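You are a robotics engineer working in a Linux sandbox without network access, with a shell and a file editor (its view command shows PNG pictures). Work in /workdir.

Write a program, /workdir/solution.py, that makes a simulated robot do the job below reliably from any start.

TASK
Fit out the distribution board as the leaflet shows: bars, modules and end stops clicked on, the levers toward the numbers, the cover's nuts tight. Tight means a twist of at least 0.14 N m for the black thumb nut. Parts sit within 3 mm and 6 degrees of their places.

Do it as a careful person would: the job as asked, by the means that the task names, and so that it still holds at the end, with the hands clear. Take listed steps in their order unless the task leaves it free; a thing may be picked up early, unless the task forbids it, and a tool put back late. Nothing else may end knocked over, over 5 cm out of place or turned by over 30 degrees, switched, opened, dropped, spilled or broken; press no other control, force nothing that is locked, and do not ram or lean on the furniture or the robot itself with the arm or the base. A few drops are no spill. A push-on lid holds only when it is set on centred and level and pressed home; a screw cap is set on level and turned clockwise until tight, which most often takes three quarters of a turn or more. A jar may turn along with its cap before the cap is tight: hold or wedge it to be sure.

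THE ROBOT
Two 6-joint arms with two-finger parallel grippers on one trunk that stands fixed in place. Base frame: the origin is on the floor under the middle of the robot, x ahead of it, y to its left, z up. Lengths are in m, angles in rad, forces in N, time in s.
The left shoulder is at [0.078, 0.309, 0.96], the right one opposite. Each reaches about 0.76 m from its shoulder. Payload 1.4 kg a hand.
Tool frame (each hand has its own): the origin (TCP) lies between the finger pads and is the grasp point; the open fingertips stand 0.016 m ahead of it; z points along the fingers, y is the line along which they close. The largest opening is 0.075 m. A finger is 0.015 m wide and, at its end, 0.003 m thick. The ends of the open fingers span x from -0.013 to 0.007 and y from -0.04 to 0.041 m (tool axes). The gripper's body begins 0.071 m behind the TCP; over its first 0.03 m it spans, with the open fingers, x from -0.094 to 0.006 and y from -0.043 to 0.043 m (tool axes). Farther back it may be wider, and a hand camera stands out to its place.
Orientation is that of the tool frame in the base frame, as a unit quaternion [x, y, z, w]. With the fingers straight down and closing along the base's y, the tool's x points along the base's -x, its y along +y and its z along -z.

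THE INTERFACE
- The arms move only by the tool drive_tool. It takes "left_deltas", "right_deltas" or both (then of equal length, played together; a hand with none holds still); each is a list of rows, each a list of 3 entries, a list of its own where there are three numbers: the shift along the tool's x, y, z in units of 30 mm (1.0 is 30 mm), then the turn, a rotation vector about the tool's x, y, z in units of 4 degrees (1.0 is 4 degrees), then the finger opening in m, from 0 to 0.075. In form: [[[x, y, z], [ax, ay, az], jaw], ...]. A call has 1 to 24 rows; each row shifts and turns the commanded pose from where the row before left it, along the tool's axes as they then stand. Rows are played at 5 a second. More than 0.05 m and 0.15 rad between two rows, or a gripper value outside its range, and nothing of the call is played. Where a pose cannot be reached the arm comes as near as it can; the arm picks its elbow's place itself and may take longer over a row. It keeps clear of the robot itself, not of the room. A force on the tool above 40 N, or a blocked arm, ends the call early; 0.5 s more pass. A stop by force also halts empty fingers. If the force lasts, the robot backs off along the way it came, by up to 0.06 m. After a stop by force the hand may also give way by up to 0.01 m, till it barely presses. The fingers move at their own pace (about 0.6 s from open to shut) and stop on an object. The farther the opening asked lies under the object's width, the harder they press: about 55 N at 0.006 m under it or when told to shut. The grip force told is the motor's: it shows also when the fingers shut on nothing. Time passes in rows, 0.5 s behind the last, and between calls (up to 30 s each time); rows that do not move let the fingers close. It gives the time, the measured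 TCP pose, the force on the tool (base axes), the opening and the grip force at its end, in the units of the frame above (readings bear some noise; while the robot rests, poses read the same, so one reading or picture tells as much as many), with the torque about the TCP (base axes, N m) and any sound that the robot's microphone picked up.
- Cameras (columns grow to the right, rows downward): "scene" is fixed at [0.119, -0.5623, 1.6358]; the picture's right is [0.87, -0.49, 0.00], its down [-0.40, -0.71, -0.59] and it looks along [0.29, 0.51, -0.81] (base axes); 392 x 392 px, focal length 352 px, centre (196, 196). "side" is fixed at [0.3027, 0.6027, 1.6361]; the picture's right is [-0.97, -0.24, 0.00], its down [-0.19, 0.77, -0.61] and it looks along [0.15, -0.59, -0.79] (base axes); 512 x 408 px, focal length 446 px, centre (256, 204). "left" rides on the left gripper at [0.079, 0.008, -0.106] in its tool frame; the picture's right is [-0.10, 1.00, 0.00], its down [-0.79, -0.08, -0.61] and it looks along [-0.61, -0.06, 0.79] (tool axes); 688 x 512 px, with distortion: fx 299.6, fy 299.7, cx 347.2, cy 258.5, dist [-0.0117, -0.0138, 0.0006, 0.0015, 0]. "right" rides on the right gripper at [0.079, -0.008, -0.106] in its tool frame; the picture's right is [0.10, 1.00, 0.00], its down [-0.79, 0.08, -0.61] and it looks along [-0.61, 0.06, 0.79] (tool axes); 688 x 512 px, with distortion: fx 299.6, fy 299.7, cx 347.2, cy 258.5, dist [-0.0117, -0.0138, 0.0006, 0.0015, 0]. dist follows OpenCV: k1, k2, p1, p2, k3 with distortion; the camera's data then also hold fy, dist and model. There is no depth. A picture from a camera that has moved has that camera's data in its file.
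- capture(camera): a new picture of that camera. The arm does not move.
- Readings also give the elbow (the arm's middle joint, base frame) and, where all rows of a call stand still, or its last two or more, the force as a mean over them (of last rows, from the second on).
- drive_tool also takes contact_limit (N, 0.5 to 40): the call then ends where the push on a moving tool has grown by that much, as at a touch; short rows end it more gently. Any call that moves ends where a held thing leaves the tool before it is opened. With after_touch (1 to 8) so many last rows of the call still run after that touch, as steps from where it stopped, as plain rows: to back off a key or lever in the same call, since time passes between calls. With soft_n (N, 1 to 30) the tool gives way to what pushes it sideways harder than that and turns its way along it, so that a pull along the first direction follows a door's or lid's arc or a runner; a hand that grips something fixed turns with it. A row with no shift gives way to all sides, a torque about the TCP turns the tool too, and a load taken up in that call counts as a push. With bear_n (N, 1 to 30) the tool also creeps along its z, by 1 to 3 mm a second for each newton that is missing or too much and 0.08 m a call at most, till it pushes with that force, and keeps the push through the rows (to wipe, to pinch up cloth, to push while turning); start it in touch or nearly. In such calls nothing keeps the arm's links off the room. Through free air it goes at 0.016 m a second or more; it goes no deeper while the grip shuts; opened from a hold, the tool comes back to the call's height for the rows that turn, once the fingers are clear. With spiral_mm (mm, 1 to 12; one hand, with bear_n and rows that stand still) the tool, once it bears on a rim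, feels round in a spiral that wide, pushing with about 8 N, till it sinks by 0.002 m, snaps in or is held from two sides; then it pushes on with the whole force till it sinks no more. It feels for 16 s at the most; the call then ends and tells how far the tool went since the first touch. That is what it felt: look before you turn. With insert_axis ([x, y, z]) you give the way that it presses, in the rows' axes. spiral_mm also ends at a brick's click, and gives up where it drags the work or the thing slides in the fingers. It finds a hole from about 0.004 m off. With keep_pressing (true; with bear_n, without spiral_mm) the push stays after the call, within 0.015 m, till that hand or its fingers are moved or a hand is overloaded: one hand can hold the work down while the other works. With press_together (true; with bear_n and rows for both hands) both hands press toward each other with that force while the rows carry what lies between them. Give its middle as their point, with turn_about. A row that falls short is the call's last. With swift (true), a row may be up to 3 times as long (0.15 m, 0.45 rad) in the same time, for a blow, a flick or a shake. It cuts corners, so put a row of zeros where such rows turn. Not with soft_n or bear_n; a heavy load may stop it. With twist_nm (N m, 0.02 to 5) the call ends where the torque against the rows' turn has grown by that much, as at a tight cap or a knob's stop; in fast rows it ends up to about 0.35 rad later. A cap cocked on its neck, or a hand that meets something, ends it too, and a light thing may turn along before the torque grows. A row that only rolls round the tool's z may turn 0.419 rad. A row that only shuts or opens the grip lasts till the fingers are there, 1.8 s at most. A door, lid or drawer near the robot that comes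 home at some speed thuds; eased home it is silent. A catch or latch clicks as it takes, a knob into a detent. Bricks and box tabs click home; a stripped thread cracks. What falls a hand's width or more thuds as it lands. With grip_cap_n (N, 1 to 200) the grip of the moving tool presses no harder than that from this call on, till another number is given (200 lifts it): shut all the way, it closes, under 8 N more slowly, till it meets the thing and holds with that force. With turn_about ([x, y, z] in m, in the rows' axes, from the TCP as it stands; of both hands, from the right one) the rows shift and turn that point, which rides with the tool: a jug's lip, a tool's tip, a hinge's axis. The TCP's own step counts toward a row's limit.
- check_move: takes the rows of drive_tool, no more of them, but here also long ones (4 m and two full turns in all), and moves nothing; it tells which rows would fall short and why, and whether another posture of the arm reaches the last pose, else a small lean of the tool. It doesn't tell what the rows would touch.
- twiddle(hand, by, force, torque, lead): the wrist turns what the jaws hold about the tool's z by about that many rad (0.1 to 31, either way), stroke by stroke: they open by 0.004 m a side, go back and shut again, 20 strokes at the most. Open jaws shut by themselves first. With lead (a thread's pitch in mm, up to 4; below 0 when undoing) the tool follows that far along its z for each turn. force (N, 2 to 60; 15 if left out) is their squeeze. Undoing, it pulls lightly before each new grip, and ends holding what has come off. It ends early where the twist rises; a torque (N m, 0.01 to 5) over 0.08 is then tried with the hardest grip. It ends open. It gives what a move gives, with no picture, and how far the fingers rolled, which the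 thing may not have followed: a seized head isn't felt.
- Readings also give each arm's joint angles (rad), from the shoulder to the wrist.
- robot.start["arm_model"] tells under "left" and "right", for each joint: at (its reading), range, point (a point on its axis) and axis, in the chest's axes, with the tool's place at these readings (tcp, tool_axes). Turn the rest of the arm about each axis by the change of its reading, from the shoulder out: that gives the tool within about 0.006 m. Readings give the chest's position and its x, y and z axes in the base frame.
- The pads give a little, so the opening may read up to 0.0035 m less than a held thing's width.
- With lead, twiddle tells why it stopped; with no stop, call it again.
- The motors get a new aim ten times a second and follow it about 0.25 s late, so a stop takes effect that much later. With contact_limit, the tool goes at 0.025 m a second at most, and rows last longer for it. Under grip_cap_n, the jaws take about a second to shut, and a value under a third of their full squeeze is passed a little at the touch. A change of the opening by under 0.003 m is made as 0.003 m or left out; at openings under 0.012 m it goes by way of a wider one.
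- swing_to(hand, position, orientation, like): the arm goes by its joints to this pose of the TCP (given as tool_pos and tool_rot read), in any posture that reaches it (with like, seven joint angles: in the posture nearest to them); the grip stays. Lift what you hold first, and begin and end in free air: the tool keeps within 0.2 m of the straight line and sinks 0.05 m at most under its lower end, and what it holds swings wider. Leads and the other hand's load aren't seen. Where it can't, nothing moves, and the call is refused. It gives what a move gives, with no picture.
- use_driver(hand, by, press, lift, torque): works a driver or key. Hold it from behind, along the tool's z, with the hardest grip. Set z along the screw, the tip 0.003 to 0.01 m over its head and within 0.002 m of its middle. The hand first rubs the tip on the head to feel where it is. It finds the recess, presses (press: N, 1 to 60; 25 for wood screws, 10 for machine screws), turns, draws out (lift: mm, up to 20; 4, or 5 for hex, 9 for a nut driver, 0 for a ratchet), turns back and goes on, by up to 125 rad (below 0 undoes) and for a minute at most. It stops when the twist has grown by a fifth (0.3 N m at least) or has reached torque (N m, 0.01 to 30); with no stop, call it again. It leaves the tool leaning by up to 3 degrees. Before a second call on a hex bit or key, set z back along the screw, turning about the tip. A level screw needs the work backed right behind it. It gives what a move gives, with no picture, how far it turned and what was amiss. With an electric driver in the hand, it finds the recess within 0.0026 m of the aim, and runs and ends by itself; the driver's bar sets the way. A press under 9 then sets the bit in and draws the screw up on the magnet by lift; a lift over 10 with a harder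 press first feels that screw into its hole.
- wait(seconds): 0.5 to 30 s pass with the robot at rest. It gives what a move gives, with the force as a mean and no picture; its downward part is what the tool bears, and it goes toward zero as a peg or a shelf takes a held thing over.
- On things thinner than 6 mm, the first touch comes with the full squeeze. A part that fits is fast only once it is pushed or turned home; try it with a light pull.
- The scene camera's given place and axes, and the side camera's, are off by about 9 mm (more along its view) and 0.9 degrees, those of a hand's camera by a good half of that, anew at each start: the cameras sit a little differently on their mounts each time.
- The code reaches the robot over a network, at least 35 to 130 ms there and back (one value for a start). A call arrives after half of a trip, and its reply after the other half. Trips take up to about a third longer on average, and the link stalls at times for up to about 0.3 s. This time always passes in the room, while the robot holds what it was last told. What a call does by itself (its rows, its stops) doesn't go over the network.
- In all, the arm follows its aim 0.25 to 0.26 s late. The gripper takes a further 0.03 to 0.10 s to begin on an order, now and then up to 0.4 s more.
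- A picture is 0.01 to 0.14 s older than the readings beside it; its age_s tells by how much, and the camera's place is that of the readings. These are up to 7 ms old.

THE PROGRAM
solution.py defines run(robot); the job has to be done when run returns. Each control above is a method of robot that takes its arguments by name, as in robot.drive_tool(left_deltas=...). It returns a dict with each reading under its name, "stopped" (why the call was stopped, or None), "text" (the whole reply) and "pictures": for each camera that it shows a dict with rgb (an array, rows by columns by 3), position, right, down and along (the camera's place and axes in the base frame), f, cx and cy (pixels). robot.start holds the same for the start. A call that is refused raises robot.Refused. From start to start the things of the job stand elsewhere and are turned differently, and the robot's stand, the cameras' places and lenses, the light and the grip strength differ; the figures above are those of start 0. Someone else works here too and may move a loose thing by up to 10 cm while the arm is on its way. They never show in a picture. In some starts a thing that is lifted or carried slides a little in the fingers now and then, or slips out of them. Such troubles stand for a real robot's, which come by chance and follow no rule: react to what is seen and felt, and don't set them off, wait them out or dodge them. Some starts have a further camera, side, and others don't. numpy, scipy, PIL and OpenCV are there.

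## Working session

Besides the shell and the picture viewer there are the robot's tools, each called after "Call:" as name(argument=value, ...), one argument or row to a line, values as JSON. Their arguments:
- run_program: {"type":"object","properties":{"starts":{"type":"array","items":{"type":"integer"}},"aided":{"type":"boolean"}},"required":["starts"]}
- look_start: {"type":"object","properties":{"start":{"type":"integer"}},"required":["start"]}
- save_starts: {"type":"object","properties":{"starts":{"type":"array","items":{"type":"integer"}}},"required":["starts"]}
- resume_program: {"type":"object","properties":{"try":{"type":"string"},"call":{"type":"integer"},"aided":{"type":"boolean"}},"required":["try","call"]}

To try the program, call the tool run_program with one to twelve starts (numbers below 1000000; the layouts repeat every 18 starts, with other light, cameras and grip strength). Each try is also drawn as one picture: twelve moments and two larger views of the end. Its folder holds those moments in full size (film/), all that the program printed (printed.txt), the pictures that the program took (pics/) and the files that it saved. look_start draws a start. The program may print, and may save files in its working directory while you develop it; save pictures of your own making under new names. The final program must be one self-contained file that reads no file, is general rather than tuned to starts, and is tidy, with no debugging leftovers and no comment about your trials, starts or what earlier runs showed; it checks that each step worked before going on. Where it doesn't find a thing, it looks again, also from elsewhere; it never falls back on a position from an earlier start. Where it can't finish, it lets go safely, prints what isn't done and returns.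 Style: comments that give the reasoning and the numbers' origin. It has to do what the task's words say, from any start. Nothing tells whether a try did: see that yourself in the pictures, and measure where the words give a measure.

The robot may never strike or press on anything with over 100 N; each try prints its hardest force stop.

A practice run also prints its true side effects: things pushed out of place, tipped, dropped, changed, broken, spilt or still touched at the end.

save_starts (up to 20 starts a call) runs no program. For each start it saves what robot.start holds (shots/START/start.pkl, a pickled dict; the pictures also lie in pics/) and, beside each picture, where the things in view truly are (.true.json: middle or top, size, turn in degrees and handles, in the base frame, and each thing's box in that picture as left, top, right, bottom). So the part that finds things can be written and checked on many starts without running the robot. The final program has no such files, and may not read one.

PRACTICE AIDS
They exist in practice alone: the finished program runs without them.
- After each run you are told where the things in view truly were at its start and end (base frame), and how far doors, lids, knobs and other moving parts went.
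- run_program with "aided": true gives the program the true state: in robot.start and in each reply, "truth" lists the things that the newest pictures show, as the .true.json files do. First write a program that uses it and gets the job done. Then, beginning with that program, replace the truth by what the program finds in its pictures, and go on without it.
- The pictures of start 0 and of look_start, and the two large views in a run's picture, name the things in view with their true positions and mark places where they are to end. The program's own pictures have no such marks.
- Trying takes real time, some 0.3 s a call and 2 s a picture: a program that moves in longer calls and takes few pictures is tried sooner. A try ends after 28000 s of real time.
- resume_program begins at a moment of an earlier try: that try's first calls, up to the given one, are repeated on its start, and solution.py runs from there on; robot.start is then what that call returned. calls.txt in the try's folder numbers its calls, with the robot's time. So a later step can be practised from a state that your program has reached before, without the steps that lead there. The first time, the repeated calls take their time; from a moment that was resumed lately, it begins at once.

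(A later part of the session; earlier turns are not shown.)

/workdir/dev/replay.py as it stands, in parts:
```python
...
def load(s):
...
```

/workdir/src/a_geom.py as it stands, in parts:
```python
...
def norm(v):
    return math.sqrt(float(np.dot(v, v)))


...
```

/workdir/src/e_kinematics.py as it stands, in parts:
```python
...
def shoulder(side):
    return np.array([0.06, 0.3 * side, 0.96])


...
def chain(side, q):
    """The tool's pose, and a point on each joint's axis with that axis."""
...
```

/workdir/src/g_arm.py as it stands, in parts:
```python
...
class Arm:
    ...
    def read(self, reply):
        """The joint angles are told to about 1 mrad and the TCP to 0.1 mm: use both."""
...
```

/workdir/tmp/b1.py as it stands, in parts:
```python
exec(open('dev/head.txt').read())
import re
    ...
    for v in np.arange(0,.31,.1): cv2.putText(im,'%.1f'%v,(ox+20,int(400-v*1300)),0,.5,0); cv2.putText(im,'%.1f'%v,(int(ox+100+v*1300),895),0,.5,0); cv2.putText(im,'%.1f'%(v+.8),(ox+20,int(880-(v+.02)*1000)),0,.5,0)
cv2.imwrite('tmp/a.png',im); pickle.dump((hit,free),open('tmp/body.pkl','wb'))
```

```bash
cd /workdir; cat src/h_things.py src/i_scene.py
```

```text
# ---------------------------------------------------------------------------
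# Kinds of things, and finding them on the table
# ---------------------------------------------------------------------------
HALF_TURN = pose(R=rz(math.pi))
UPRIGHT, ON_TOP = [np.eye(3)], [rx(math.pi)]
ON_FLANK, ON_FACE = [rx(90 * DEG), rx(-90 * DEG)], [ry(90 * DEG), ry(-90 * DEG)]


class Kind:
    """A shape, how many there are, the ways in which it usually lies, those in which it may lie after a fall, and the
    turns that leave it the same."""

    def __init__(self, name, count, shape, rests, tumbles=(), same=()):
        self.name, self.count, self.shape = name, count, shape
        self.same = [np.eye(4)] + list(same)
        self.rests, self.tumbles = [self.resting(R) for R in rests], [self.resting(R) for R in tumbles]

    def resting(self, R):
        """Its pose when it lies in this way on the plane z = 0, with its middle over the origin."""
        middle = R @ self.shape.middle
        return pose((-middle[0], -middle[1], -(self.shape.corners @ R[2]).min()), R)


BASE_KIND = Kind("base", 1, BASE, UPRIGHT)
KINDS = {kind.name: kind for kind in (
    [Kind("cover", 1, COVER, UPRIGHT, [], [HALF_TURN])]
    + [Kind(band + " breaker", BANDS[2:].count(band), make_module(18, band), UPRIGHT + ON_FLANK, ON_FACE)
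       for band in ("yellow", "blue", "red", "green")]
    + [Kind(band + " bar", 1, make_bar(band), UPRIGHT + ON_FACE[:1], ON_TOP, [HALF_TURN]) for band in ("blue", "green")]
    + [Kind("main switch", 1, make_module(36, "red"), UPRIGHT + ON_FLANK, ON_FACE),
       Kind("leakage breaker", 1, make_module(36, "black"), UPRIGHT + ON_FLANK, ON_FACE),
       Kind("blank module", 1, make_module(18, None), UPRIGHT + ON_FLANK[:1], ON_FACE[:1] + ON_TOP, [HALF_TURN]),
       Kind("busbar", 1, BUSBAR, UPRIGHT + ON_FACE[:1], [], [HALF_TURN]),
       Kind("end stop", 2, STOP, UPRIGHT + ON_FLANK[:1], ON_FACE[:1] + ON_TOP, [HALF_TURN]),
       Kind("cable entry", 2, ENTRY, UPRIGHT + ON_FACE[:1], ON_FLANK[:1], [HALF_TURN]),
       Kind("thumb nut", 2, NUT, UPRIGHT, ON_TOP)])}


class Thing(Body):
    def __init__(self, kind, T):
        super().__init__(kind.shape, T)
        self.kind = kind
        self.fitted = False
        self.flat = True  # it lies on the bare table, which tells its height and tilt


def look_alikes(thing):
    """Other kinds and poses that would fill nearly the same outline."""
    shape = thing.shape
    if shape is BUSBAR:  # its pins repeat every 18 mm
        return [(thing.kind, thing.T @ pose((0, y * MM, 0))) for y in (-18, 18)]
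    if shape.high[2] > 0.072:  # a module with a lever: the other way round, or with another colour
        return [(kind, thing.T @ turn) for kind in KINDS.values() for turn in (np.eye(4), HALF_TURN)
                if np.allclose(kind.shape.high, shape.high) and (kind is not thing.kind or turn is HALF_TURN)]
    return []


def footprint(body):
    return cv2.convexHull(apply(body.T, body.shape.corners)[:, :2].astype(np.float32))[:, 0]


def overlap(a, b):
    """The share of the smaller footprint that lies in the other."""
    a, b = footprint(a) / MM, footprint(b) / MM
    return cv2.intersectConvexConvex(a, b)[0] / min(cv2.contourArea(a), cv2.contourArea(b))


class TableMap:
    """The colours that some views show at each place and height over the table, on a grid in the frame T.

    What the hands and the known bodies hide or explain is left out. Beside the table all counts as bare.
    """

    CELL, BORDER = 2 * MM, 30

    def __init__(self, views, T, low, high, known=()):
        self.views, self.T, self.low, self.layers = views, T, np.array(low) - self.BORDER * self.CELL, {}
        high = np.array(high) + self.BORDER * self.CELL
        self.places = np.moveaxis(np.mgrid[self.low[0]:high[0]:self.CELL, self.low[1]:high[1]:self.CELL], 0, -1)
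        self.beside = np.pad(np.zeros(np.array(self.places.shape[:2]) - 2 * self.BORDER, bool), self.BORDER, constant_values=True)
        self.free = [self.uncovered(view, known) for view in views]

    def uncovered(self, view, known):
        coarse = np.mgrid[2:view.size[1]:6, 2:view.size[0]:6][::-1]
        eye, rays = view.T[:3, 3], view.rays(coarse.reshape(2, -1).T)
        owner = cast(view.hand + list(known), eye, rays, shifted(TABLE, -9 * Z))[3]
        # The floor would pass for a dark thing, so beyond the table's edge only plain white counts.
        cell = (apply(inv(self.T), eye + rays * cast([], eye, rays, TABLE)[0][:, None])[:, :2] - self.low) / self.CELL
        on_table = ((cell > self.BORDER) & (cell < np.array(self.beside.shape) - self.BORDER)).all(1)
        free = (owner < 0) & (on_table | (colour_chances(view)[WHITE, coarse[1], coarse[0]].ravel() > 235))
        free = cv2.erode(free.reshape(coarse.shape[1:]).astype(np.uint8), np.ones((2, 2), np.uint8))
        return cv2.resize(free, tuple(view.size.tolist()), interpolation=cv2.INTER_NEAREST)

    def layer(self, level, family):
        """The mean chance (0 to 255) of a family at a height of so many cells. Wood counts if any view shows it."""
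        if (level, family) not in self.layers:
            shape = self.places.shape[:2]
            # Every fourth cell is projected and the rest filled in between.
            P = apply(self.T, np.insert(self.places[::4, ::4] + 1.5 * self.CELL, 2, level * self.CELL, axis=2))
            total, weights = np.zeros(shape, np.float32), np.full(shape, 1e-3, np.float32)
            for view, free in zip(self.views, self.free):
                ray = P - view.T[:3, 3]
                reach = np.linalg.norm(ray, axis=2)
                # Near and steep views are sharper and less often blocked.
                weight = (ray[..., 2] / reach) ** 2 * (0.3 / reach) * (ray @ view.T[:3, 2] > 0.5 * reach)
                fine = cv2.resize(np.dstack([view.project(P), weight]).astype(np.float32), None, fx=4, fy=4)[:shape[0], :shape[1]]
                uv = np.ascontiguousarray(fine[..., :2])
                weight = fine[..., 2] * cv2.remap(free, uv, None, cv2.INTER_NEAREST)
                seen = cv2.remap(colour_chances(view)[family], uv, None, cv2.INTER_LINEAR)
                total = np.maximum(total, seen * (weight > 0.05)) if family == WOOD else total + seen * weight
                weights += weight
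            total = np.where(self.beside | (weights < 0.05), 200, total) if family == WOOD else total / weights
            self.layers[level, family] = total.astype(np.uint8)
        return self.layers[level, family]

    def candidates(self, kind, rest, count, taken=(), angles=None):
        """The likeliest poses of a thing that lies in a given way: its top's colours, with wood all round."""
        body = Body(kind.shape, rest)
        corners = apply(rest, kind.shape.corners)
        half = corners.max(0)[:2]
        step = max(1.5 * MM, math.sqrt(4 * half[0] * half[1] / 400))
        xs, ys = (np.arange(-(h // step + 0.5), h // step + 1) * step for h in half + 5 * MM)
        xy = np.stack(np.meshgrid(xs, ys), -1).reshape(-1, 2)
        eye = 20 * Z
        rays = np.column_stack([xy, np.zeros(len(xy))]) - eye
        rays /= np.linalg.norm(rays, axis=1, keepdims=True)
        dist, paint, _, owner = cast([body], eye, rays, np.eye(4))
        level = np.round((eye[2] + dist * rays[:, 2]) / self.CELL).astype(int)
        family = FAMILY[paint]
        gap = kind.shape.depth(apply(inv(rest), np.column_stack([xy, np.full(len(xy), corners[:, 2].mean())])))
        use = np.where(owner == 0, True, gap > 2.5 * MM)
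        xy, level, family = xy[use], level[use], family[use]
        # Few heights, and at most 40 samples of a family, keep the search quick.
        for value in np.unique(level):
            if (level == value).sum() < 4:
                family[level == value] = -1
        rng = np.random.default_rng(0)
        groups = [rng.permutation(np.nonzero(family == f)[0]) for f in np.unique(family[family >= 0])]
        weights = np.array([len(group) ** 0.3 for group in groups])
        groups = [group[:40] for group in groups]

        # Only places near enough of its most telling colour, and outside the things found so far, are tried.
        key = max(set(family) - {WOOD, -1}, key=lambda f: (f > BLACK and f != BRASS, (family == f).sum()))
        mine = np.nonzero(family == key)[0]
        near = int(np.linalg.norm(xy[mine], axis=1).min() / self.CELL) + 3
        likely = cv2.blur(self.layer(int(np.median(level[mine])), key), (3, 3)) > 60
        likely = cv2.dilate(likely.astype(np.uint8), np.ones((2 * near + 1,) * 2, np.uint8))
        likely[self.beside] = 0
        for thing in taken:
            outline = footprint(Body(thing.shape, inv(self.T) @ thing.T))
            cv2.fillConvexPoly(likely, ((outline - self.low) / self.CELL).astype(np.int32)[:, ::-1], 0)
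        stride = 1 if kind.shape.radius < 0.025 else 2 if kind.shape.radius < 0.1 else 3
        cells = np.argwhere(likely[::stride, ::stride]) * stride
        if angles is None:
            whole = 2 * math.pi / (len(kind.same) if abs(rest[2, 2]) > 0.9 else 1)
            angles = np.arange(0, whole, min(15 * DEG, 6 * MM / norm(half))) if kind.shape is not NUT else np.zeros(1)
        columns = likely.shape[1]
        flat, scores = cells @ (columns, 1), np.ones((len(angles), len(cells)), np.float32)
        for angle, score in zip(angles, scores):
            shifts = np.round(xy @ rz(angle)[:2, :2].T / self.CELL).astype(int) @ (columns, 1)
            # A product over the families: each of them has to be there.
            for group, weight in zip(groups, weights / weights.sum()):
                total = sum(self.layer(level[i], family[i]).take(flat + shifts[i], mode="clip").astype(np.uint16) for i in group)
                score *= (0.02 + total / (255 * len(group))) ** weight
        found = []
        for _ in range(count if len(cells) else 0):
            here = np.linalg.norm(cells - cells[scores.max(0).argmax()], axis=1) * self.CELL < max(0.02, half.min())
            local, best = scores[:, here], scores.max()
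            # A nearly square thing may suit a place at several angles.
            for _ in range(3):
                a, k = np.unravel_index(local.argmax(), local.shape)
                if local[a, k] > max(0.25, 0.88 * best):
                    found.append((local[a, k], self.T @ pose((*self.places[tuple(cells[here][k])], 0), rz(angles[a])) @ rest))
                local[np.cos(angles - angles[a]) > 0.6] = 0
            scores[:, here] = 0
        return found


# ---------------------------------------------------------------------------
# What is known of the scene, and how pictures improve it
# ---------------------------------------------------------------------------
def calibrate_camera(arm, shots):
    """Where the camera truly sits on the hand, from the outlines of the fingers at some openings."""
    along, pivot = arm.mount[:3, 2], arm.mount[:3, 3]
    doubt = spread(4.5, 0.4)
    doubt[:3, :3] += np.outer(along, along) * (6 * MM) ** 2
    backdrop, T = pose((0, 0, 0.6), DOWN), arm.mount
    for _ in range(2):
        T, covariance, scores = pose(T[:3, 3], arm.mount[:3, :3]), doubt, []
        for picture, jaw in shots:
            found = fit(View(picture, T), fingers_at(FINGERS, np.eye(4), jaw), [Body(PALMS[arm.side], np.eye(4))],
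                        backdrop, pivot, covariance + spread(0.1, 0.01))
            T, covariance = inv(found.move) @ T, found.covariance
            scores.append(found.score)
    if np.median(scores) < 0.5:
        raise Trouble("the %s camera does not show its fingers clearly" % arm.name)
    arm.mount = T


def pose_doubt(thing, shift, turn):
    """The covariance of a loose thing's pose, from so many mm and degrees in the ways in which it is free."""
    return spread((shift, shift, 0.01), (0.01, 0.01, turn)) if thing.flat else spread(shift, 1.5 * turn)


def swivelled(grip, degrees):
    """A grip in which the thing has turned about the pads."""
    return twisted(grip, np.concatenate([np.zeros(3), degrees * DEG * Y]), PAD)


class Scene:
    def __init__(self, robot):
        self.calibration = Calibration()
        left, right = self.arms = [Arm(robot, name, self.calibration) for name in ("left", "right")]
        left.other, right.other = right, left
        self.base = Thing(BASE_KIND, self.calibration.board())
        self.fixtures = []  # the busbar's stand and the leaflet
        self.table_low, self.table_high = np.array([-0.3, -0.6]), np.array([0.38, 0.6])  # in the board's frame
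        self.things = []

    def view(self, arm, picture=None):
        """A new picture of a hand's camera."""
        view = View(picture or arm.picture(), None)
        view.arm, view.q, view.jaw = arm, arm.q, arm.width
        view.other_q, view.other_jaw = arm.other.q, arm.other.width
        self.place_camera(view)
        return view

    def place_camera(self, view):
        arm = view.arm
        tool, other = self.calibration.tool(arm.side, view.q), self.calibration.tool(-arm.side, view.other_q)
        view.T = tool @ arm.mount
        arm.carry()
        view.hand = (fingers_at(FINGER_MASKS, tool, view.jaw) + fingers_at(FINGER_MASKS, other, view.other_jaw)
                     + [Body(PALMS[arm.side], tool), Body(PALMS[-arm.side], other)])

    def board_parts(self):
        return [self.base] + [thing for thing in self.things if thing.fitted]

    def anchor(self, view):
        """Learn the arm's errors from the base and the parts fitted to it."""
        calibration, pivot = self.calibration, self.base.T[:3, 3]
        calibration.move_to(view.arm.side, view.q)
        self.place_camera(view)
        H = -calibration.sensitivity(view.arm.side, view.q, pivot)
        prior = H @ calibration.P @ H.T + spread(0.1, 0.02)
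        found = fit(view, self.board_parts(), [t for t in self.things if not t.fitted], TABLE, pivot, prior, True)
        if found.score > 0.45 and found.count > 60:
            calibration.learn(H, prior, found.twist, found.covariance)
            self.place_camera(view)
        return found

    def sight_base(self, view, guesses, doubt):
        """The best fit of the base from some guesses of its pose, as a sighting for the calibration; or None."""
        fits = [(fit(view, [Body(BASE, T)], [], TABLE, T[:3, 3], spread(20, 5), True, search=doubt), T) for T in guesses]
        fits = [(found.score, found, T) for found, T in fits if found.count > 120 and found.score > 0.52]
        if fits:
            _, found, T = max(fits, key=lambda entry: entry[0])
            return view.arm.side, view.q, view.arm.mount @ inv(view.T) @ found.move @ T, found.covariance
        return None

    def calibrate(self, views):
        """Find the base in the survey's views, and from that the errors of both arms."""
        sightings = {}
        for view in views:
            self.place_camera(view)
            if any(seen.arm is view.arm for seen in sightings):
                # The slots in the rail repeat every 18 mm, so a fit can catch one slot off.
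                guesses = [self.base.T @ pose((0, dy * MM, 0)) for dy in (0, 18, -18)]
            else:
                table = TableMap([view], TABLE, (0.3, -0.45), (0.75, 0.45))
                guesses = [T for _, T in table.candidates(BASE_KIND, BASE_KIND.rests[0], 4, angles=np.arange(-24, 25, 3) * DEG)]
            sighting = self.sight_base(view, guesses, spread((8, 8, 10), 1.5))
            if sighting:
                sightings[view] = sighting
                self.calibration.refit(sightings.values())
                self.base.T = self.calibration.board()
        if len({view.arm for view in sightings}) < 2:
            raise Trouble("the base is not seen by both hands")
        for view in views:
            self.place_camera(view)
        again = [self.sight_base(view, [self.base.T], spread(3, 0.5)) for view in views]
        self.calibration.refit([sighting for sighting in again if sighting])
        self.base.T = self.calibration.board()
        self.calibration.fix_board()

    def others(self, thing):
        return [other for other in [self.base] + self.fixtures + self.things if other is not thing]

    def best_views(self, views, thing, count):
        """The views that show a thing largest and least hidden."""
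        others, ranked = self.others(thing), []
        points = apply(thing.T, thing.shape.points[::max(1, len(thing.shape.points) // 25)])
        for view in views:
            rays = points - view.T[:3, 3]
            reach = np.linalg.norm(rays, axis=1)
            rays /= reach[:, None]
            shown = view.inside(view.project(points), 6) & (rays @ view.T[:3, 2] > 0.4)
            if shown.mean() > 0.5:
                shown &= cast(others + view.hand, view.T[:3, 3], rays, TABLE)[0] > reach - 3 * MM
                ranked.append((shown.mean() ** 2 / reach.mean(), view))
        return [view for worth, view in sorted(ranked, key=lambda entry: -entry[0])[:count] if worth > 0.4]

    def try_pose(self, views, kind, T, flat=True):
        """Refine a guess in the best views. Gives the thing and a score: edges plus colours, 2 at the most."""
        thing = Thing(kind, T)
        thing.flat = flat
        views, others = self.best_views(views, thing, 3), self.others(None)
        doubt, scores = pose_doubt(thing, 4, min(8.0, 0.35 / kind.shape.radius)), [(0.0, 1e-3)]
        for view in views + views[:1] * (not flat):
            pivot = thing.middle()
            prior = doubt + spread(1.2, 0.3)
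            found = fit(view, [thing], others, TABLE, pivot, prior)
            colours, shown = colour_match(view, Body(kind.shape, found.move @ thing.T), others)
            scores.append((found.score + colours, shown + 0.05))
            if found.score > 0.4:
                gain = doubt @ np.linalg.inv(prior)
                thing.T = twisted(thing.T, gain @ found.twist, pivot)
                doubt = doubt - gain @ (prior - found.covariance) @ gain.T + pose_doubt(thing, 0.5, 0.5)
        scores, weights = np.transpose(scores)
        return thing, float(scores @ weights / weights.sum())

    def try_propped(self, views, thing):
        """A thing that lies on the base or the stand is higher than on the table, and may lean: try some ways."""
        long_axis = thing.T[:3, np.argmax(thing.shape.high - thing.shape.low)]
        tried = []
        for lean in (0, 25, -25):
            T = twisted(thing.T, np.concatenate([3 * MM * Z, long_axis * lean * DEG]), thing.middle())
            while clearance([Body(thing.shape, T)], [self.base] + self.fixtures[:1]) < -2 * MM:
                T = shifted(T, 2 * MM * Z)
            tried.append(self.try_pose(views, thing.kind, T, False))
        return max(tried, key=lambda entry: entry[1])

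    def missing(self, kind):
        return kind.count - sum(thing.kind is kind for thing in self.things)

    def search(self, views, kinds, tumbled, rests=slice(None), in_base=False, enough=1.2):
        """Add the missing things of some kinds. Kinds that look alike compete for each place."""
        if not any(self.missing(kind) for kind in kinds):
            return
        taken, tried = self.things + self.fixtures[1:] + [self.base] * (not in_base), []
        table = TableMap(views, self.base.T, self.table_low, self.table_high, taken)
        for kind in kinds:
            for k, rest in enumerate(kind.rests + kind.tumbles if tumbled else kind.rests[rests]) if self.missing(kind) else ():
                guesses = table.candidates(kind, rest, self.missing(kind) + 2, taken)
                for T in (T for score, T in guesses if score > 0.55 * guesses[0][0]):
                    thing, score = self.try_pose(views, kind, T)
                    if in_base and clearance([thing], [self.base] + self.fixtures[:1]) < -1 * MM:
                        thing, score = self.try_propped(views, thing)
                    tried.append((thing, score - 0.05 * (k >= len(kind.rests))))
        for thing, score in sorted(tried, key=lambda entry: -entry[1]):
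            if score > enough and self.missing(thing.kind) and all(overlap(thing, other) < 0.3 for other in self.things):
                self.things.append(thing)
                thing.score = score
                self.reconsider(self.best_views(views, thing, 6), thing, 0.03)

    def agreement(self, views, body, others):
        """How well edges and colours agree with a body that is already in place, 2 at the most."""
        scores = [fit(view, [body], others, TABLE, body.middle(), spread(1.0, 0.5)).score + colour_match(view, body, others)[0]
                  for view in views]
        return sum(scores) / max(len(scores), 1)

    def reconsider(self, views, thing, margin):
        """Change a thing for a look-alike that suits the views better by a margin. Gives whether it changed."""
        others = self.others(thing)
        best, change = self.agreement(views, thing, others) + margin, None
        if DEBUG and len(views) == 1 and look_alikes(thing): print('   * alike %s %.2f' % (thing.kind.name, best - margin), *['%s %.2f' % (kind.name[:3], self.agreement(views, Body(kind.shape, T), others)) for kind, T in look_alikes(thing)])
        for kind, T in look_alikes(thing):
            if kind is thing.kind or self.missing(kind) or any(t.kind is kind and not t.fitted for t in self.things):
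                score = self.agreement(views, Body(kind.shape, T), others)
                if score > best:
                    best, change = score, (kind, T)
        if change:
            if DEBUG: print('   reconsidered', thing.kind.name, change[0].name, best)
            kind, thing.T = change
            if kind is not thing.kind and not self.missing(kind):
                twin = next(t for t in self.things if t.kind is kind and not t.fitted)
                twin.kind, twin.shape = thing.kind, thing.shape
            thing.kind, thing.shape = kind, kind.shape
        return bool(change)

    def find_fixtures(self, views):
        """The table's edges, the leaflet behind the board, and the stand in front of it."""
        table = TableMap(views, self.base.T, self.table_low, self.table_high)
        wood = table.layer(0, WOOD) > 210
        xs, ys = table.places[:, 0, 0], table.places[0, :, 1]
        rows, columns = xs[wood.mean(1) > 0.2], ys[wood.mean(0) > 0.15]
        self.table_low, self.table_high = np.array([rows[0], columns[0]]), np.array([rows[-1], columns[-1]])
        # The leaflet is 0.4 m wide and leans back by 20 degrees from a line 0.3 m behind the board's middle.
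        bare = np.convolve(wood[(xs > 0.31) & (xs < 0.34)].mean(0), np.ones(int(0.4 / table.CELL)), "same")
        y = ys[np.where(np.abs(ys) < 0.1, bare, np.inf).argmin()] / MM
        leaflet = Shape([Solid([(x, y + dy, z) for x, z in ((297, 0), (405, 310), (480, 0)) for dy in (-220, 220)], "unknown")], 8)
        stand = Body(REST, self.base.T @ pose((-0.135, 0, 0)))
        for view in self.best_views(views, stand, 2):
            found = fit(view, [stand], [self.base], TABLE, stand.middle(), spread((3, 3, 0.3), (0.1, 0.1, 2)))
            if found.score > 0.4:
                stand.T = found.move @ stand.T
        self.fixtures = [stand, Body(leaflet, self.base.T)]

    def find_things(self, views, tumbled):
        """Make sure of the loose things that are known, and look for the others. `tumbled`: they may have fallen."""
        for thing in [thing for thing in self.things if not thing.fitted]:
            self.things.remove(thing)
            again, score = self.try_pose(views, thing.kind, thing.T, thing.flat)
            if score > 1.3:
                self.things.append(again)
                again.score = score
        breakers = [KINDS[band + " breaker"] for band in ("yellow", "blue", "red", "green")]
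        self.search(views, [KINDS["cover"]], tumbled)
        self.search(views, breakers, tumbled, slice(1))
        self.search(views, [KINDS["busbar"]], tumbled, in_base=True, enough=1.0)
        for names in (("blue bar", "green bar"), ("main switch", "leakage breaker", "blank module"),
                      ("end stop", "cable entry", "thumb nut")):
            self.search(views, [KINDS[name] for name in names], tumbled)
        self.search(views, list(KINDS.values()), tumbled, in_base=tumbled, enough=1.0)

    def locate(self, view, thing, shift=3.0, turn=4.0):
        """Measure a loose thing anew; it may be so many mm and degrees from where it is believed. Gives its score."""
        calibration, pivot, others = self.calibration, thing.middle(), self.others(thing)
        H = -calibration.sensitivity(view.arm.side, view.q, pivot)
        doubt = pose_doubt(thing, shift, turn)
        prior = H @ calibration.P @ H.T + doubt + spread(0.1, 0.05)
        found = fit(view, [thing], others, TABLE, pivot, prior)
        colours, shown = colour_match(view, Body(thing.shape, found.move @ thing.T), others)
        if found.score > 0.4 and found.score + colours > 0.9:
            calibration.learn(H, prior, found.twist, found.covariance)
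            thing.T = twisted(thing.T, doubt @ np.linalg.solve(prior, found.twist), pivot)
            if view.arm.other.held is thing:
                view.arm.other.grip = view.arm.other.first_grip = inv(view.arm.other.tool()) @ thing.T
            self.place_camera(view)
        if DEBUG: print('   locate', thing.kind.name, 'edges %.2f/%d colours %.2f shown %.2f' % (found.score, found.count, colours, shown), found.twist[:3] / MM, found.twist[3:] / DEG)
        return found.score + colours

    def locate_offered(self, view):
        """Measure the thing in the other hand, which may have swivelled unseen by that hand's own camera."""
        giver, options = view.arm.other, []
        thing, others = giver.held, self.others(giver.held)
        for angle in range(-30, 31, 10):
            T = giver.tool() @ swivelled(giver.grip, angle)
            found = fit(view, [Body(thing.shape, T)], others, TABLE, apply(T, thing.shape.middle), spread(4, 4))
            options.append((found.score + colour_match(view, Body(thing.shape, found.move @ T), others)[0] - 0.003 * abs(angle), found.move @ T))
        score, T = max(options, key=lambda entry: entry[0])
        if DEBUG: print('   * offered', *['%.2f' % entry[0] for entry in options])
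        if score < 1.1:
            raise Trouble("the %s hand does not see the %s" % (view.arm.name, thing.kind.name))
        giver.grip = giver.first_grip = inv(giver.tool()) @ T
        giver.grip_doubt = 1.5
        giver.carry()

    def fit_held(self, view, grip, doubt):
        """The best grip within about `doubt` mm or degrees of a given one, and its score. The flat jaws leave a thing
        little freedom but to slide and swivel."""
        thing, tool = view.arm.held, view.T @ inv(view.arm.mount)
        body, axes = Body(thing.shape, tool @ grip), np.kron(np.eye(2), tool[:3, :3])
        pivot = body.middle()
        prior = axes @ spread((doubt, 0.4, doubt), np.array([0.4, 1.4, 0.4]) * doubt) @ axes.T
        found = fit(view, [body], self.others(thing), TABLE, pivot, moved_covariance(prior, apply(tool, PAD), pivot))
        # Only its apparent size tells its distance, and bevelled edges make that 0.3 mm unsure. So a change of
        # distance is believed as far as the thing is seen to have slid across the picture too.
        ray, twist = pivot - view.T[:3, 3], found.twist.copy()
        along = (twist[:3] @ unit(ray)) * unit(ray)
        unsure, slid = 0.3 * MM * norm(ray) / thing.shape.radius, norm(twist[:3] - along) + 0.3 * MM
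        twist[:3] -= along * unsure ** 2 / (unsure ** 2 + slid ** 2)
        return found.score, inv(tool) @ twisted(body.T, twist, pivot)

    def locate_held(self, view):
        """Measure how the thing sits in the hand. One picture leaves some of that open, so the grip as it was first
        known is kept in mind until another suits the picture clearly better: then the thing has slid."""
        arm = view.arm
        colours, shown = colour_match(view, arm.held, self.others(arm.held))
        if shown < 0.55 * arm.most_shown:
            return
        arm.most_shown = max(arm.most_shown, shown)
        score, grip = self.fit_held(view, arm.first_grip, arm.grip_doubt)
        tries = [self.fit_held(view, swivelled(arm.grip, angle), 5.0) for angle in ((0,) if score > 0.4 else (0, -20, 20))]
        # Seen end on, a swivelled thing looks much the same, so the larger the swivel, the more proof it needs.
        other_score, other = max(((found - 0.5 * norm(twist_between(arm.grip, T)[3:]), T) for found, T in tries), key=lambda entry: entry[0])
        if DEBUG: print('   held', arm.held.kind.name, 'edges %.2f/0 colours %.2f shown %.2f' % (score, colours, shown), grip_change(arm.first_grip, grip), 'wide %.2f' % other_score, grip_change(arm.first_grip, other))
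        if other_score > max(score + 0.1, 0.42):
            if DEBUG: print('   * slid', grip_change(arm.first_grip, other), '%.2f %.2f' % (score, other_score))
            arm.grip = arm.first_grip = other
            arm.grip_doubt = 1.5
        elif score > 0.4:
            arm.grip = grip
        arm.carry()
```

```bash
cd /workdir; sed -n 100,112p src/l_plan.py; python - <<'E'
import pickle,re
from collections import Counter
out=pickle.load(open('runs/042_start0/probe.pkl','rb'))
print(Counter(re.sub(r'[\d.]+','#',t)[:260] for p,t in out).most_common(12))
E
cat runs/042_start0/log.txt | head -8 | cut -c1-900
```

```text
                if cost < np.inf:
                    return cost + extra + 0.4 * rise + 3 * self.hidden(hold, shifted(tool, 0.025 * Z), T) ** 2, room
        return np.inf, 0.0

    def hidden(self, hold, tool, T):
        """The share of the thing that others hide from the hand's camera."""
        camera, points = (tool @ self.arm(hold).mount)[:3, 3], self.thing.shape.points
        rays = apply(T, points[::max(1, len(points) // 20)]) - camera
        reach = np.linalg.norm(rays, axis=1)
        near = [other for other in self.obstacles if norm(other.middle() - camera) < other.shape.radius + reach.max()]
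        return np.mean(cast(near, camera, rays / reach[:, None], TABLE)[0] < reach - 5 * MM)

    def starts(self):
[('every row is in reach', 215), ("right hand would fall short: row #, #, #, #, #, #, # (row #: the arm would meet the robot's body; short by # m and # rad; no clear posture reaches the last pose from here)", 16), ("right hand would fall short: row #, #, #, #, #, #, #, #, # (row #: the arm would meet the robot's body; short by # m and # rad; no clear posture reaches the last pose from here)", 11), ("right hand would fall short: row #, #, #, #, #, # (row #: the arm would meet the robot's body; short by # m and # rad; no clear posture reaches the last pose from here)", 9), ("right hand would fall short: row #, #, #, #, #, #, #, #, #, #, #, #, #, #, # (row #: the arm would meet the robot's body; short by # m and # rad; no clear posture reaches the last pose from here)", 9), ("right hand would fall short: row #, #, #, #, #, #, #, #, #, # (row #: the arm would meet the robot's body; short by # m and # rad; no clear posture reaches the last pose from here)", 9), ("right hand would fall short: row #, #, #, #, # (row #: the arm would meet the robot's body; short by # m and # rad; no clear posture reaches the last pose from here)", 9), ("right hand would fall short: row #, #, #, #, #, #, #, # (row #: the arm would meet the robot's body; short by # m and # rad; no clear posture reaches the last pose from here)", 9), ("right hand would fall short: row #, #, #, #, #, #, #, #, #, #, #, #, # (row #: the arm would meet the robot's body; short by # m and # rad; no clear posture reaches the last pose from here)", 7), ("right hand would fall short: row #, #, #, #, #, #, #, #, #, #, #, # (row #: the arm would meet the robot's body; short by # m and # rad; no clear posture reaches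 the last pose from here)", 7), ("right hand would fall short: row #, #, # (row #: the arm would meet the robot's body; short by # m and # rad; no clear posture reaches the last pose from here; it does with the tool turned by [-#, #, -#] rad about the base axes)", 7), ("right hand would fall short: row #, #, #, #, #, #, #, #, #, #, #, #, #, #, #, #, # (row #: the arm would meet the robot's body; short by # m and # rad; no clear posture reaches the last pose from here)", 7)]
{'stopped': None, 'text': "right hand would fall short: row 19, 20, 21, 22, 23, 24 (row 19: the arm would meet the robot's body; short by 0.004 m and 0.035 rad; no clear posture reaches the last pose from here; it does with the tool turned by [-0.401, -0.105, -0.332] rad about the base axes)", 'right hand would fall short': "row 19, 20, 21, 22, 23, 24 (row 19: the arm would meet the robot's body; short by 0.004 m and 0.035 rad; no clear posture reaches the last pose from here; it does with the tool turned by [-0.401, -0.105, -0.332] rad about the base axes)", 'pictures': {}}
{'stopped': None, 'text': "right hand would fall short: row 4, 5, 6, 7, 8, 9, 10, 11, 12, 13, 14, 15, 16, 17, 18, 19, 20, 21, 22, 23, 24 (row 4: the arm would meet the robot's body; short by 0.01 m and 0.07 rad; no clear posture reaches the last pose from here)", 'right hand would fall short': "row 4, 5, 6, 7, 8, 9, 10, 11, 12, 13, 14, 15, 16, 17, 18, 19, 20, 21, 22, 23, 24 (row 4: the arm would meet the robot's body; short by 0.01 m and 0.07 rad; no clear posture reaches the last pose from here)", 'pictures': {}}
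{'stopped': None, 'text': "right hand would fall short: row 19, 20, 21, 22, 23, 24 (row 19: the arm would meet the robot's body; short by 0.006 m and 0.035 rad; no clear posture reaches the last pose from here)", 'right hand would fall short': "row 19, 20, 21, 22, 23, 24 (row 19: the arm would meet the robot's body; short by 0.006 m and 0.035 rad; no clear posture reaches the last pose from here)", 'pictures': {}}
wall 185 cpu 5
```

```bash
cd /workdir; cat > tmp/b2.py <<'E'
exec(open('dev/head.txt').read())
from scipy.optimize import minimize
hit,free=pickle.load(open('tmp/body.pkl','rb'))
def pts(Q):
    T,P,A=chain(-1,Q)
    tp=lambda p:(T[:,:3,:3]@np.array(p))+T[:,:3,3]
    return dict(mid_up=(P[:,1]+P[:,2])/2,elbow=P[:,2],fore1=P[:,2]*.66+P[:,3]*.33,fore2=P[:,2]*.33+P[:,3]*.66,p4=P[:,3],p5=P[:,4],
      palm=tp((-.044,0,-.075)),palm2=tp((-.085,0,-.075)),palm3=tp((0,0,-.075)),cam=tp((.085,-.008,-.12)),tcp=tp((0,0,0)))
H,F=pts(hit),pts(free); names=list(H)
# for each hit: which point is nearest to trunk axis
r=np.array([np.hypot(H[n][:,0],H[n][:,1]) for n in names]).T
k=r.argmin(1)
from collections import Counter
print(Counter(names[i] for i in k))
im=np.full((1000,1600,3),255,'u1')
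for j,n in enumerate(['p4','p5','palm2','cam']):
  for D,c in((F,(0,160,0)),(H,(0,0,255))):
    rr=np.array([np.hypot(D[m][:,0],D[m][:,1]) for m in names]).T
    sel=rr.argmin(1)==names.index(n)
    for p in D[n][sel]:
        cv2.circle(im,(int(j*400+300+p[1]*1000),int(400-p[0]*1000)),2,c,-1)
        cv2.circle(im,(int(j*400+20+np.hypot(p[0],p[1])*1000),int(980-(p[2]-0.75)*1000)),2,c,-1)
  cv2.putText(im,n,(j*400+20,20),0,.6,0); cv2.circle(im,(j*400+300,400),4,0,-1)
  for v in(.1,.2):cv2.circle(im,(j*400+300,400),int(v*1000),(200,200,200))
  for v in np.arange(0,.31,.1): cv2.putText(im,'%.1f'%v,(int(j*400+20+v*1000),995),0,.4,0)
for v in np.arange(.8,1.3,.1): cv2.putText(im,'%.1f'%v,(0,int(980-(v-.75)*1000)),0,.4,0)
cv2.imwrite('tmp/a.png',im)
E
python tmp/b2.py
```

```text
Counter({'p5': 56, 'fore2': 48, 'p4': 43, 'fore1': 40, 'cam': 25, 'palm2': 14, 'elbow': 4, 'palm3': 1, 'tcp': 1})
```

View /workdir/tmp/a.png

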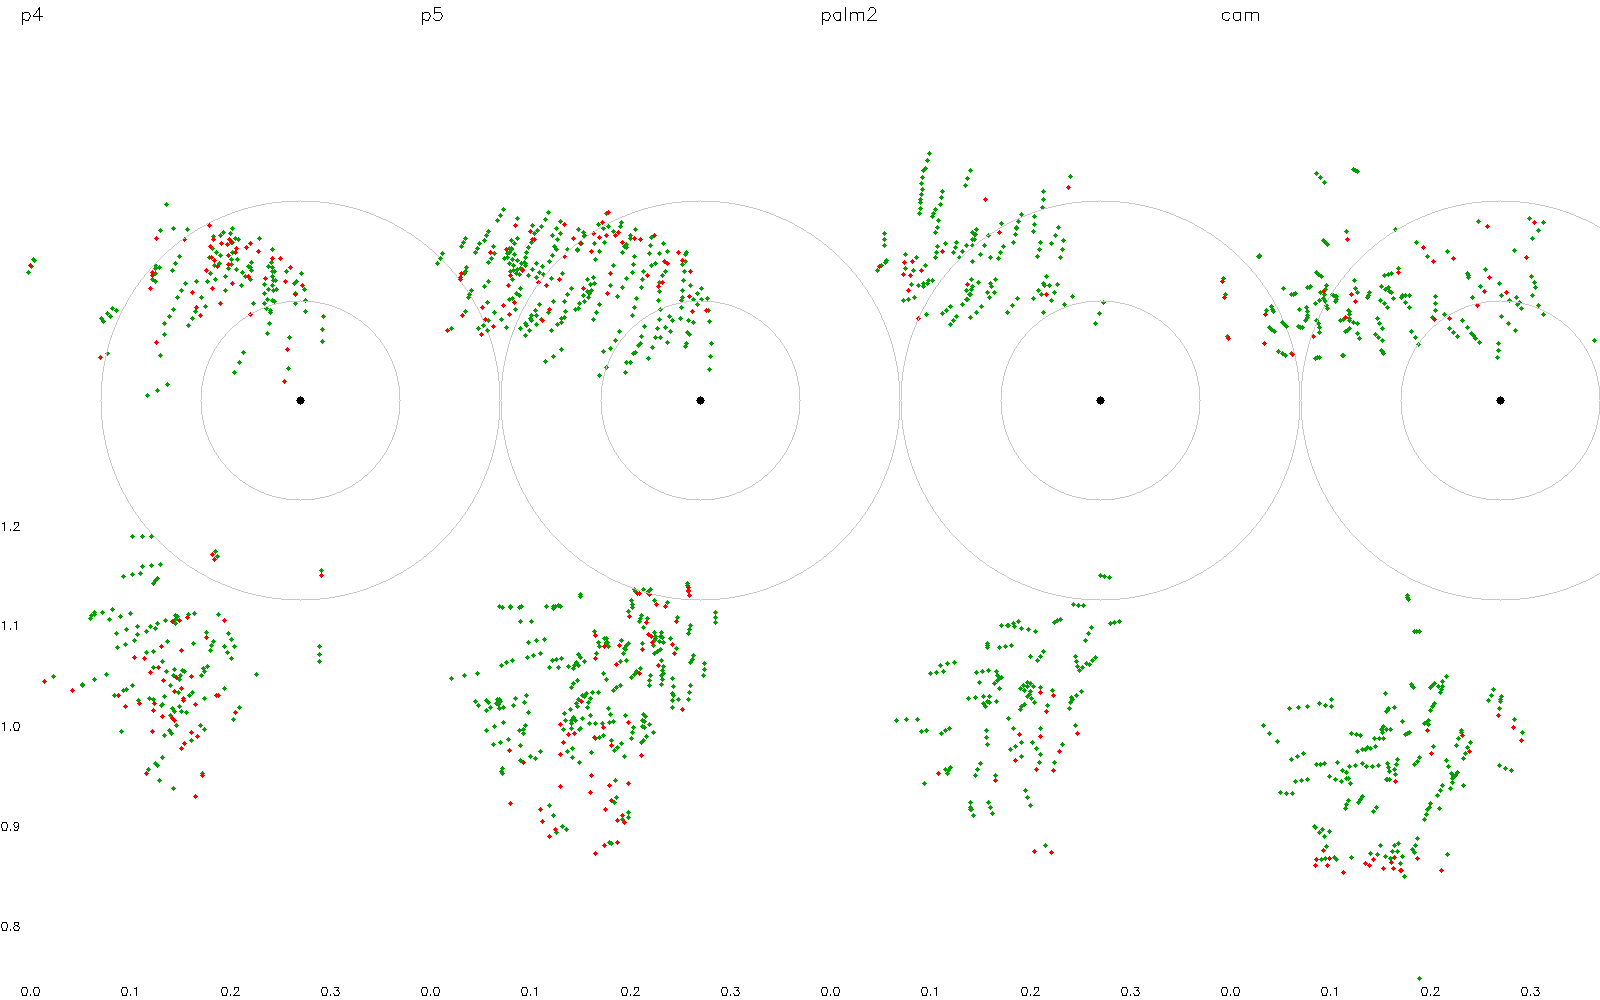

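View /workdir/start0/pics/000_side.png

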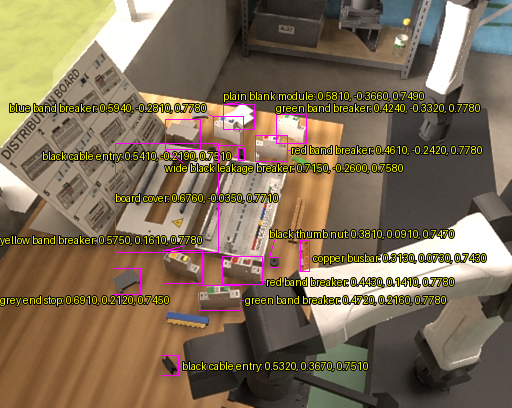

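```bash
cd /workdir; cat > tmp/b3.py <<'E'
exec(open('dev/head.txt').read())
hit,free=pickle.load(open('tmp/body.pkl','rb'))
def feats(Q):
    T,P,A=chain(-1,Q)
    tp=lambda p:(T[:,:3,:3]@np.array(p))+T[:,:3,3]
    pts=dict(elbow=P[:,2],fore=P[:,2]*.5+P[:,3]*.5,p4=P[:,3],p5=P[:,4],palm=tp((-.044,0,-.075)),palm2=tp((-.085,0,-.075)),cam=tp((.085,-.008,-.12)),tcp=tp((0,0,0)))
    f={'q%d'%(i+1):Q[:,i] for i in range(6)}
    for n,p in pts.items():
        for i,a in enumerate('xyz'): f[n+a]=p[:,i]
        f[n+'_sh']=np.linalg.norm(p-shoulder(-1),axis=1); f[n+'_shr']=np.linalg.norm((p-shoulder(-1))[:,:2],axis=1); f[n+'_r']=np.hypot(p[:,0],p[:,1])
        f[n+'_osh']=np.linalg.norm(p-shoulder(1),axis=1)
        for m,(a,b) in dict(up=(P[:,1],P[:,2]),fo=(P[:,2],P[:,3])).items():
            t=np.clip(((p-a)*(b-a)).sum(1)/((b-a)**2).sum(1),0,1); f[n+'_'+m]=np.linalg.norm(p-a-t[:,None]*(b-a),axis=1)
    return f
H,F=feats(hit),feats(free); left=np.ones(len(hit),bool)
for it in range(12):
    best=[]
    for n in H:
        for s in(1,-1):
            thr=np.sort(s*F[n])[3]; best.append(((left&(s*H[n]<thr+.012*(4 if n[0]=='q' else 1))).sum()-.7*((s*F[n]<thr+.012*(4 if n[0]=='q' else 1)).sum()-0)*.5,n,s,thr))
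    best.sort(reverse=True); print(left.sum(),[(round(b[0]),b[1],b[2],round(b[2]*b[3],3)) for b in best[:4]])
    _,n,s,thr=best[0]; left&=~(s*H[n]<thr+.012*(4 if n[0]=='q' else 1))
E
python tmp/b3.py
```

```text
232 [(49, 'elbow_sh', -1, np.float64(0.282)), (30, 'cam_up', 1, np.float64(0.05)), (19, 'palmz', 1, np.float64(0.827)), (18, 'cam_sh', 1, np.float64(0.073))]
105 [(28, 'cam_up', 1, np.float64(0.05)), (18, 'cam_sh', 1, np.float64(0.073)), (7, 'tcp_sh', 1, np.float64(0.136)), (6, 'tcp_up', 1, np.float64(0.121))]
66 [(4, 'palm_sh', 1, np.float64(0.116)), (3, 'palm_up', 1, np.float64(0.102)), (0, 'palm2_up', 1, np.float64(0.092)), (0, 'palm2_sh', 1, np.float64(0.109))]
58 [(0, 'tcpz', 1, np.float64(0.756)), (-1, 'palm_sh', -1, np.float64(0.569)), (-1, 'palm2_sh', -1, np.float64(0.601)), (-1, 'q5', 1, np.float64(0.693))]
57 [(-1, 'tcpz', 1, np.float64(0.756)), (-1, 'palm_sh', -1, np.float64(0.569)), (-1, 'palm2_sh', -1, np.float64(0.601)), (-1, 'q5', 1, np.float64(0.693))]
57 [(-1, 'tcpz', 1, np.float64(0.756)), (-1, 'palm_sh', -1, np.float64(0.569)), (-1, 'palm2_sh', -1, np.float64(0.601)), (-1, 'q5', 1, np.float64(0.693))]
57 [(-1, 'tcpz', 1, np.float64(0.756)), (-1, 'palm_sh', -1, np.float64(0.569)), (-1, 'palm2_sh', -1, np.float64(0.601)), (-1, 'q5', 1, np.float64(0.693))]
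57 [(-1, 'tcpz', 1, np.float64(0.756)), (-1, 'palm_sh', -1, np.float64(0.569)), (-1, 'palm2_sh', -1, np.float64(0.601)), (-1, 'q5', 1, np.float64(0.693))]
57 [(-1, 'tcpz', 1, np.float64(0.756)), (-1, 'palm_sh', -1, np.float64(0.569)), (-1, 'palm2_sh', -1, np.float64(0.601)), (-1, 'q5', 1, np.float64(0.693))]
57 [(-1, 'tcpz', 1, np.float64(0.756)), (-1, 'palm_sh', -1, np.float64(0.569)), (-1, 'palm2_sh', -1, np.float64(0.601)), (-1, 'q5', 1, np.float64(0.693))]
57 [(-1, 'tcpz', 1, np.float64(0.756)), (-1, 'palm_sh', -1, np.float64(0.569)), (-1, 'palm2_sh', -1, np.float64(0.601)), (-1, 'q5', 1, np.float64(0.693))]
57 [(-1, 'tcpz', 1, np.float64(0.756)), (-1, 'palm_sh', -1, np.float64(0.569)), (-1, 'palm2_sh', -1, np.float64(0.601)), (-1, 'q5', 1, np.float64(0.693))]
```

```bash
cd /workdir; grep -h -E "robot's body|other arm|leant" runs/041_*/log.txt | cut -c1-260 | head -30; cat tmp/m1.py; python - <<'E'
exec(open('dev/head.txt').read())
hit,free=pickle.load(open('tmp/body.pkl','rb'))
im=np.full((1000,1500,3),255,'u1')
for Q,c in((free,(0,160,0)),(hit,(0,0,255))):
  for q in Q:
    for k,(a,b) in enumerate(((0,1),(1,2),(0,2),(2,3),(3,4),(4,5))):
        u=(q-LOWEST)/(HIGHEST-LOWEST); cv2.circle(im,(int(k%3*500+20+u[a]*460),int(k//3*500+480-u[b]*460)),2,c,-1)
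for k,(a,b) in enumerate(((0,1),(1,2),(0,2),(2,3),(3,4),(4,5))):
    cv2.rectangle(im,(k%3*500+20,k//3*500+20),(k%3*500+480,k//3*500+480),0); cv2.putText(im,'q%d %.1f..%.1f  vs q%d %.1f..%.1f'%(a+1,LOWEST[a],HIGHEST[a],b+1,LOWEST[b],HIGHEST[b]),(k%3*500+25,k//3*500+15),0,.5,0)
cv2.imwrite('tmp/a.png',im)
E
```

```text
   [call 618 drive_tool] None {'left hand out of reach, approached as far as the arm can': 'row 8 (row 8: the arm would meet the other arm; short by 0.019 m and 0.07 rad)', 'the right forearm leant on something, up to 5 N': ''}
   [call 621 drive_tool] None {'the right forearm leant on something, up to 6 N': ''}
   [call 230 drive_tool] None {'right hand out of reach, approached as far as the arm can': "row 12 (row 12: the arm would meet the robot's body; short by 0.011 m and 0.0 rad)"}
   [call 232 drive_tool] None {'right hand out of reach, approached as far as the arm can': "row 1 (row 1: the arm would meet the robot's body; short by 0.005 m and 0.035 rad)"}
   [call 407 drive_tool] None {'right hand out of reach, approached as far as the arm can': "row 3 (row 3: the arm would meet the robot's body; short by 0.004 m and 0.0 rad)"}
   [call 409 drive_tool] None {'right hand out of reach, approached as far as the arm can': "row 1 (row 1: the arm would meet the robot's body; short by 0.007 m and 0.0 rad)"}
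   [call 413 drive_tool] None {'right hand out of reach, approached as far as the arm can': "row 5 (row 5: the arm would meet the robot's body; short by 0.008 m and 0.0 rad)"}
   [call 415 drive_tool] None {'right hand out of reach, approached as far as the arm can': "row 1 (row 1: the arm would meet the robot's body; short by 0.009 m and 0.017 rad)"}
   [call 419 drive_tool] None {'right hand out of reach, approached as far as the arm can': "row 4 (row 4: the arm would meet the robot's body; short by 0.007 m and 0.0 rad)"}
   [call 421 drive_tool] None {'right hand out of reach, approached as far as the arm can': "row 1 (row 1: the arm would meet the robot's body; short by 0.01 m and 0.017 rad)"}
   [call 159 drive_tool] None {'right hand out of reach, approached as far as the arm can': "row 18 (row 18: the arm would meet the robot's body; short by 0.004 m and 0.017 rad)"}
   [call 161 drive_tool] None {'right hand out of reach, approached as far as the arm can': "row 2 (row 2: the arm would meet the robot's body; short by 0.016 m and 0.035 rad)"}
exec(open('/workdir/dev/dv.py').read())
def moves(run):
    f=open('/workdir/runs/%s/moves.pkl'%run,'rb'); out=[]
    while True:
        try: out.append(pickle.load(f))
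        except EOFError: return out
if __name__=='__main__':
  M=moves(sys.argv[1]); a,b=int(sys.argv[2]),int(sys.argv[3])
  for m in M:
    if a<=m['n']<=b:
        c=m['cmds'][-1]; r=lambda v:' '.join('%5.0f'%x for x in v*1e3)
        print(m['n'],'%-8s'%[w for w in m['who'] if w not in('follow','play')][0][:8],'%2d'%len(m['cmds']),'| off0',r(np.clip(c-m['before'],-.999,.999)),'| off1',r(c-m['after']),'| bias',r(m['x'][:6])[6:],'| fr',r(m['x'][6:12])[6:])
```

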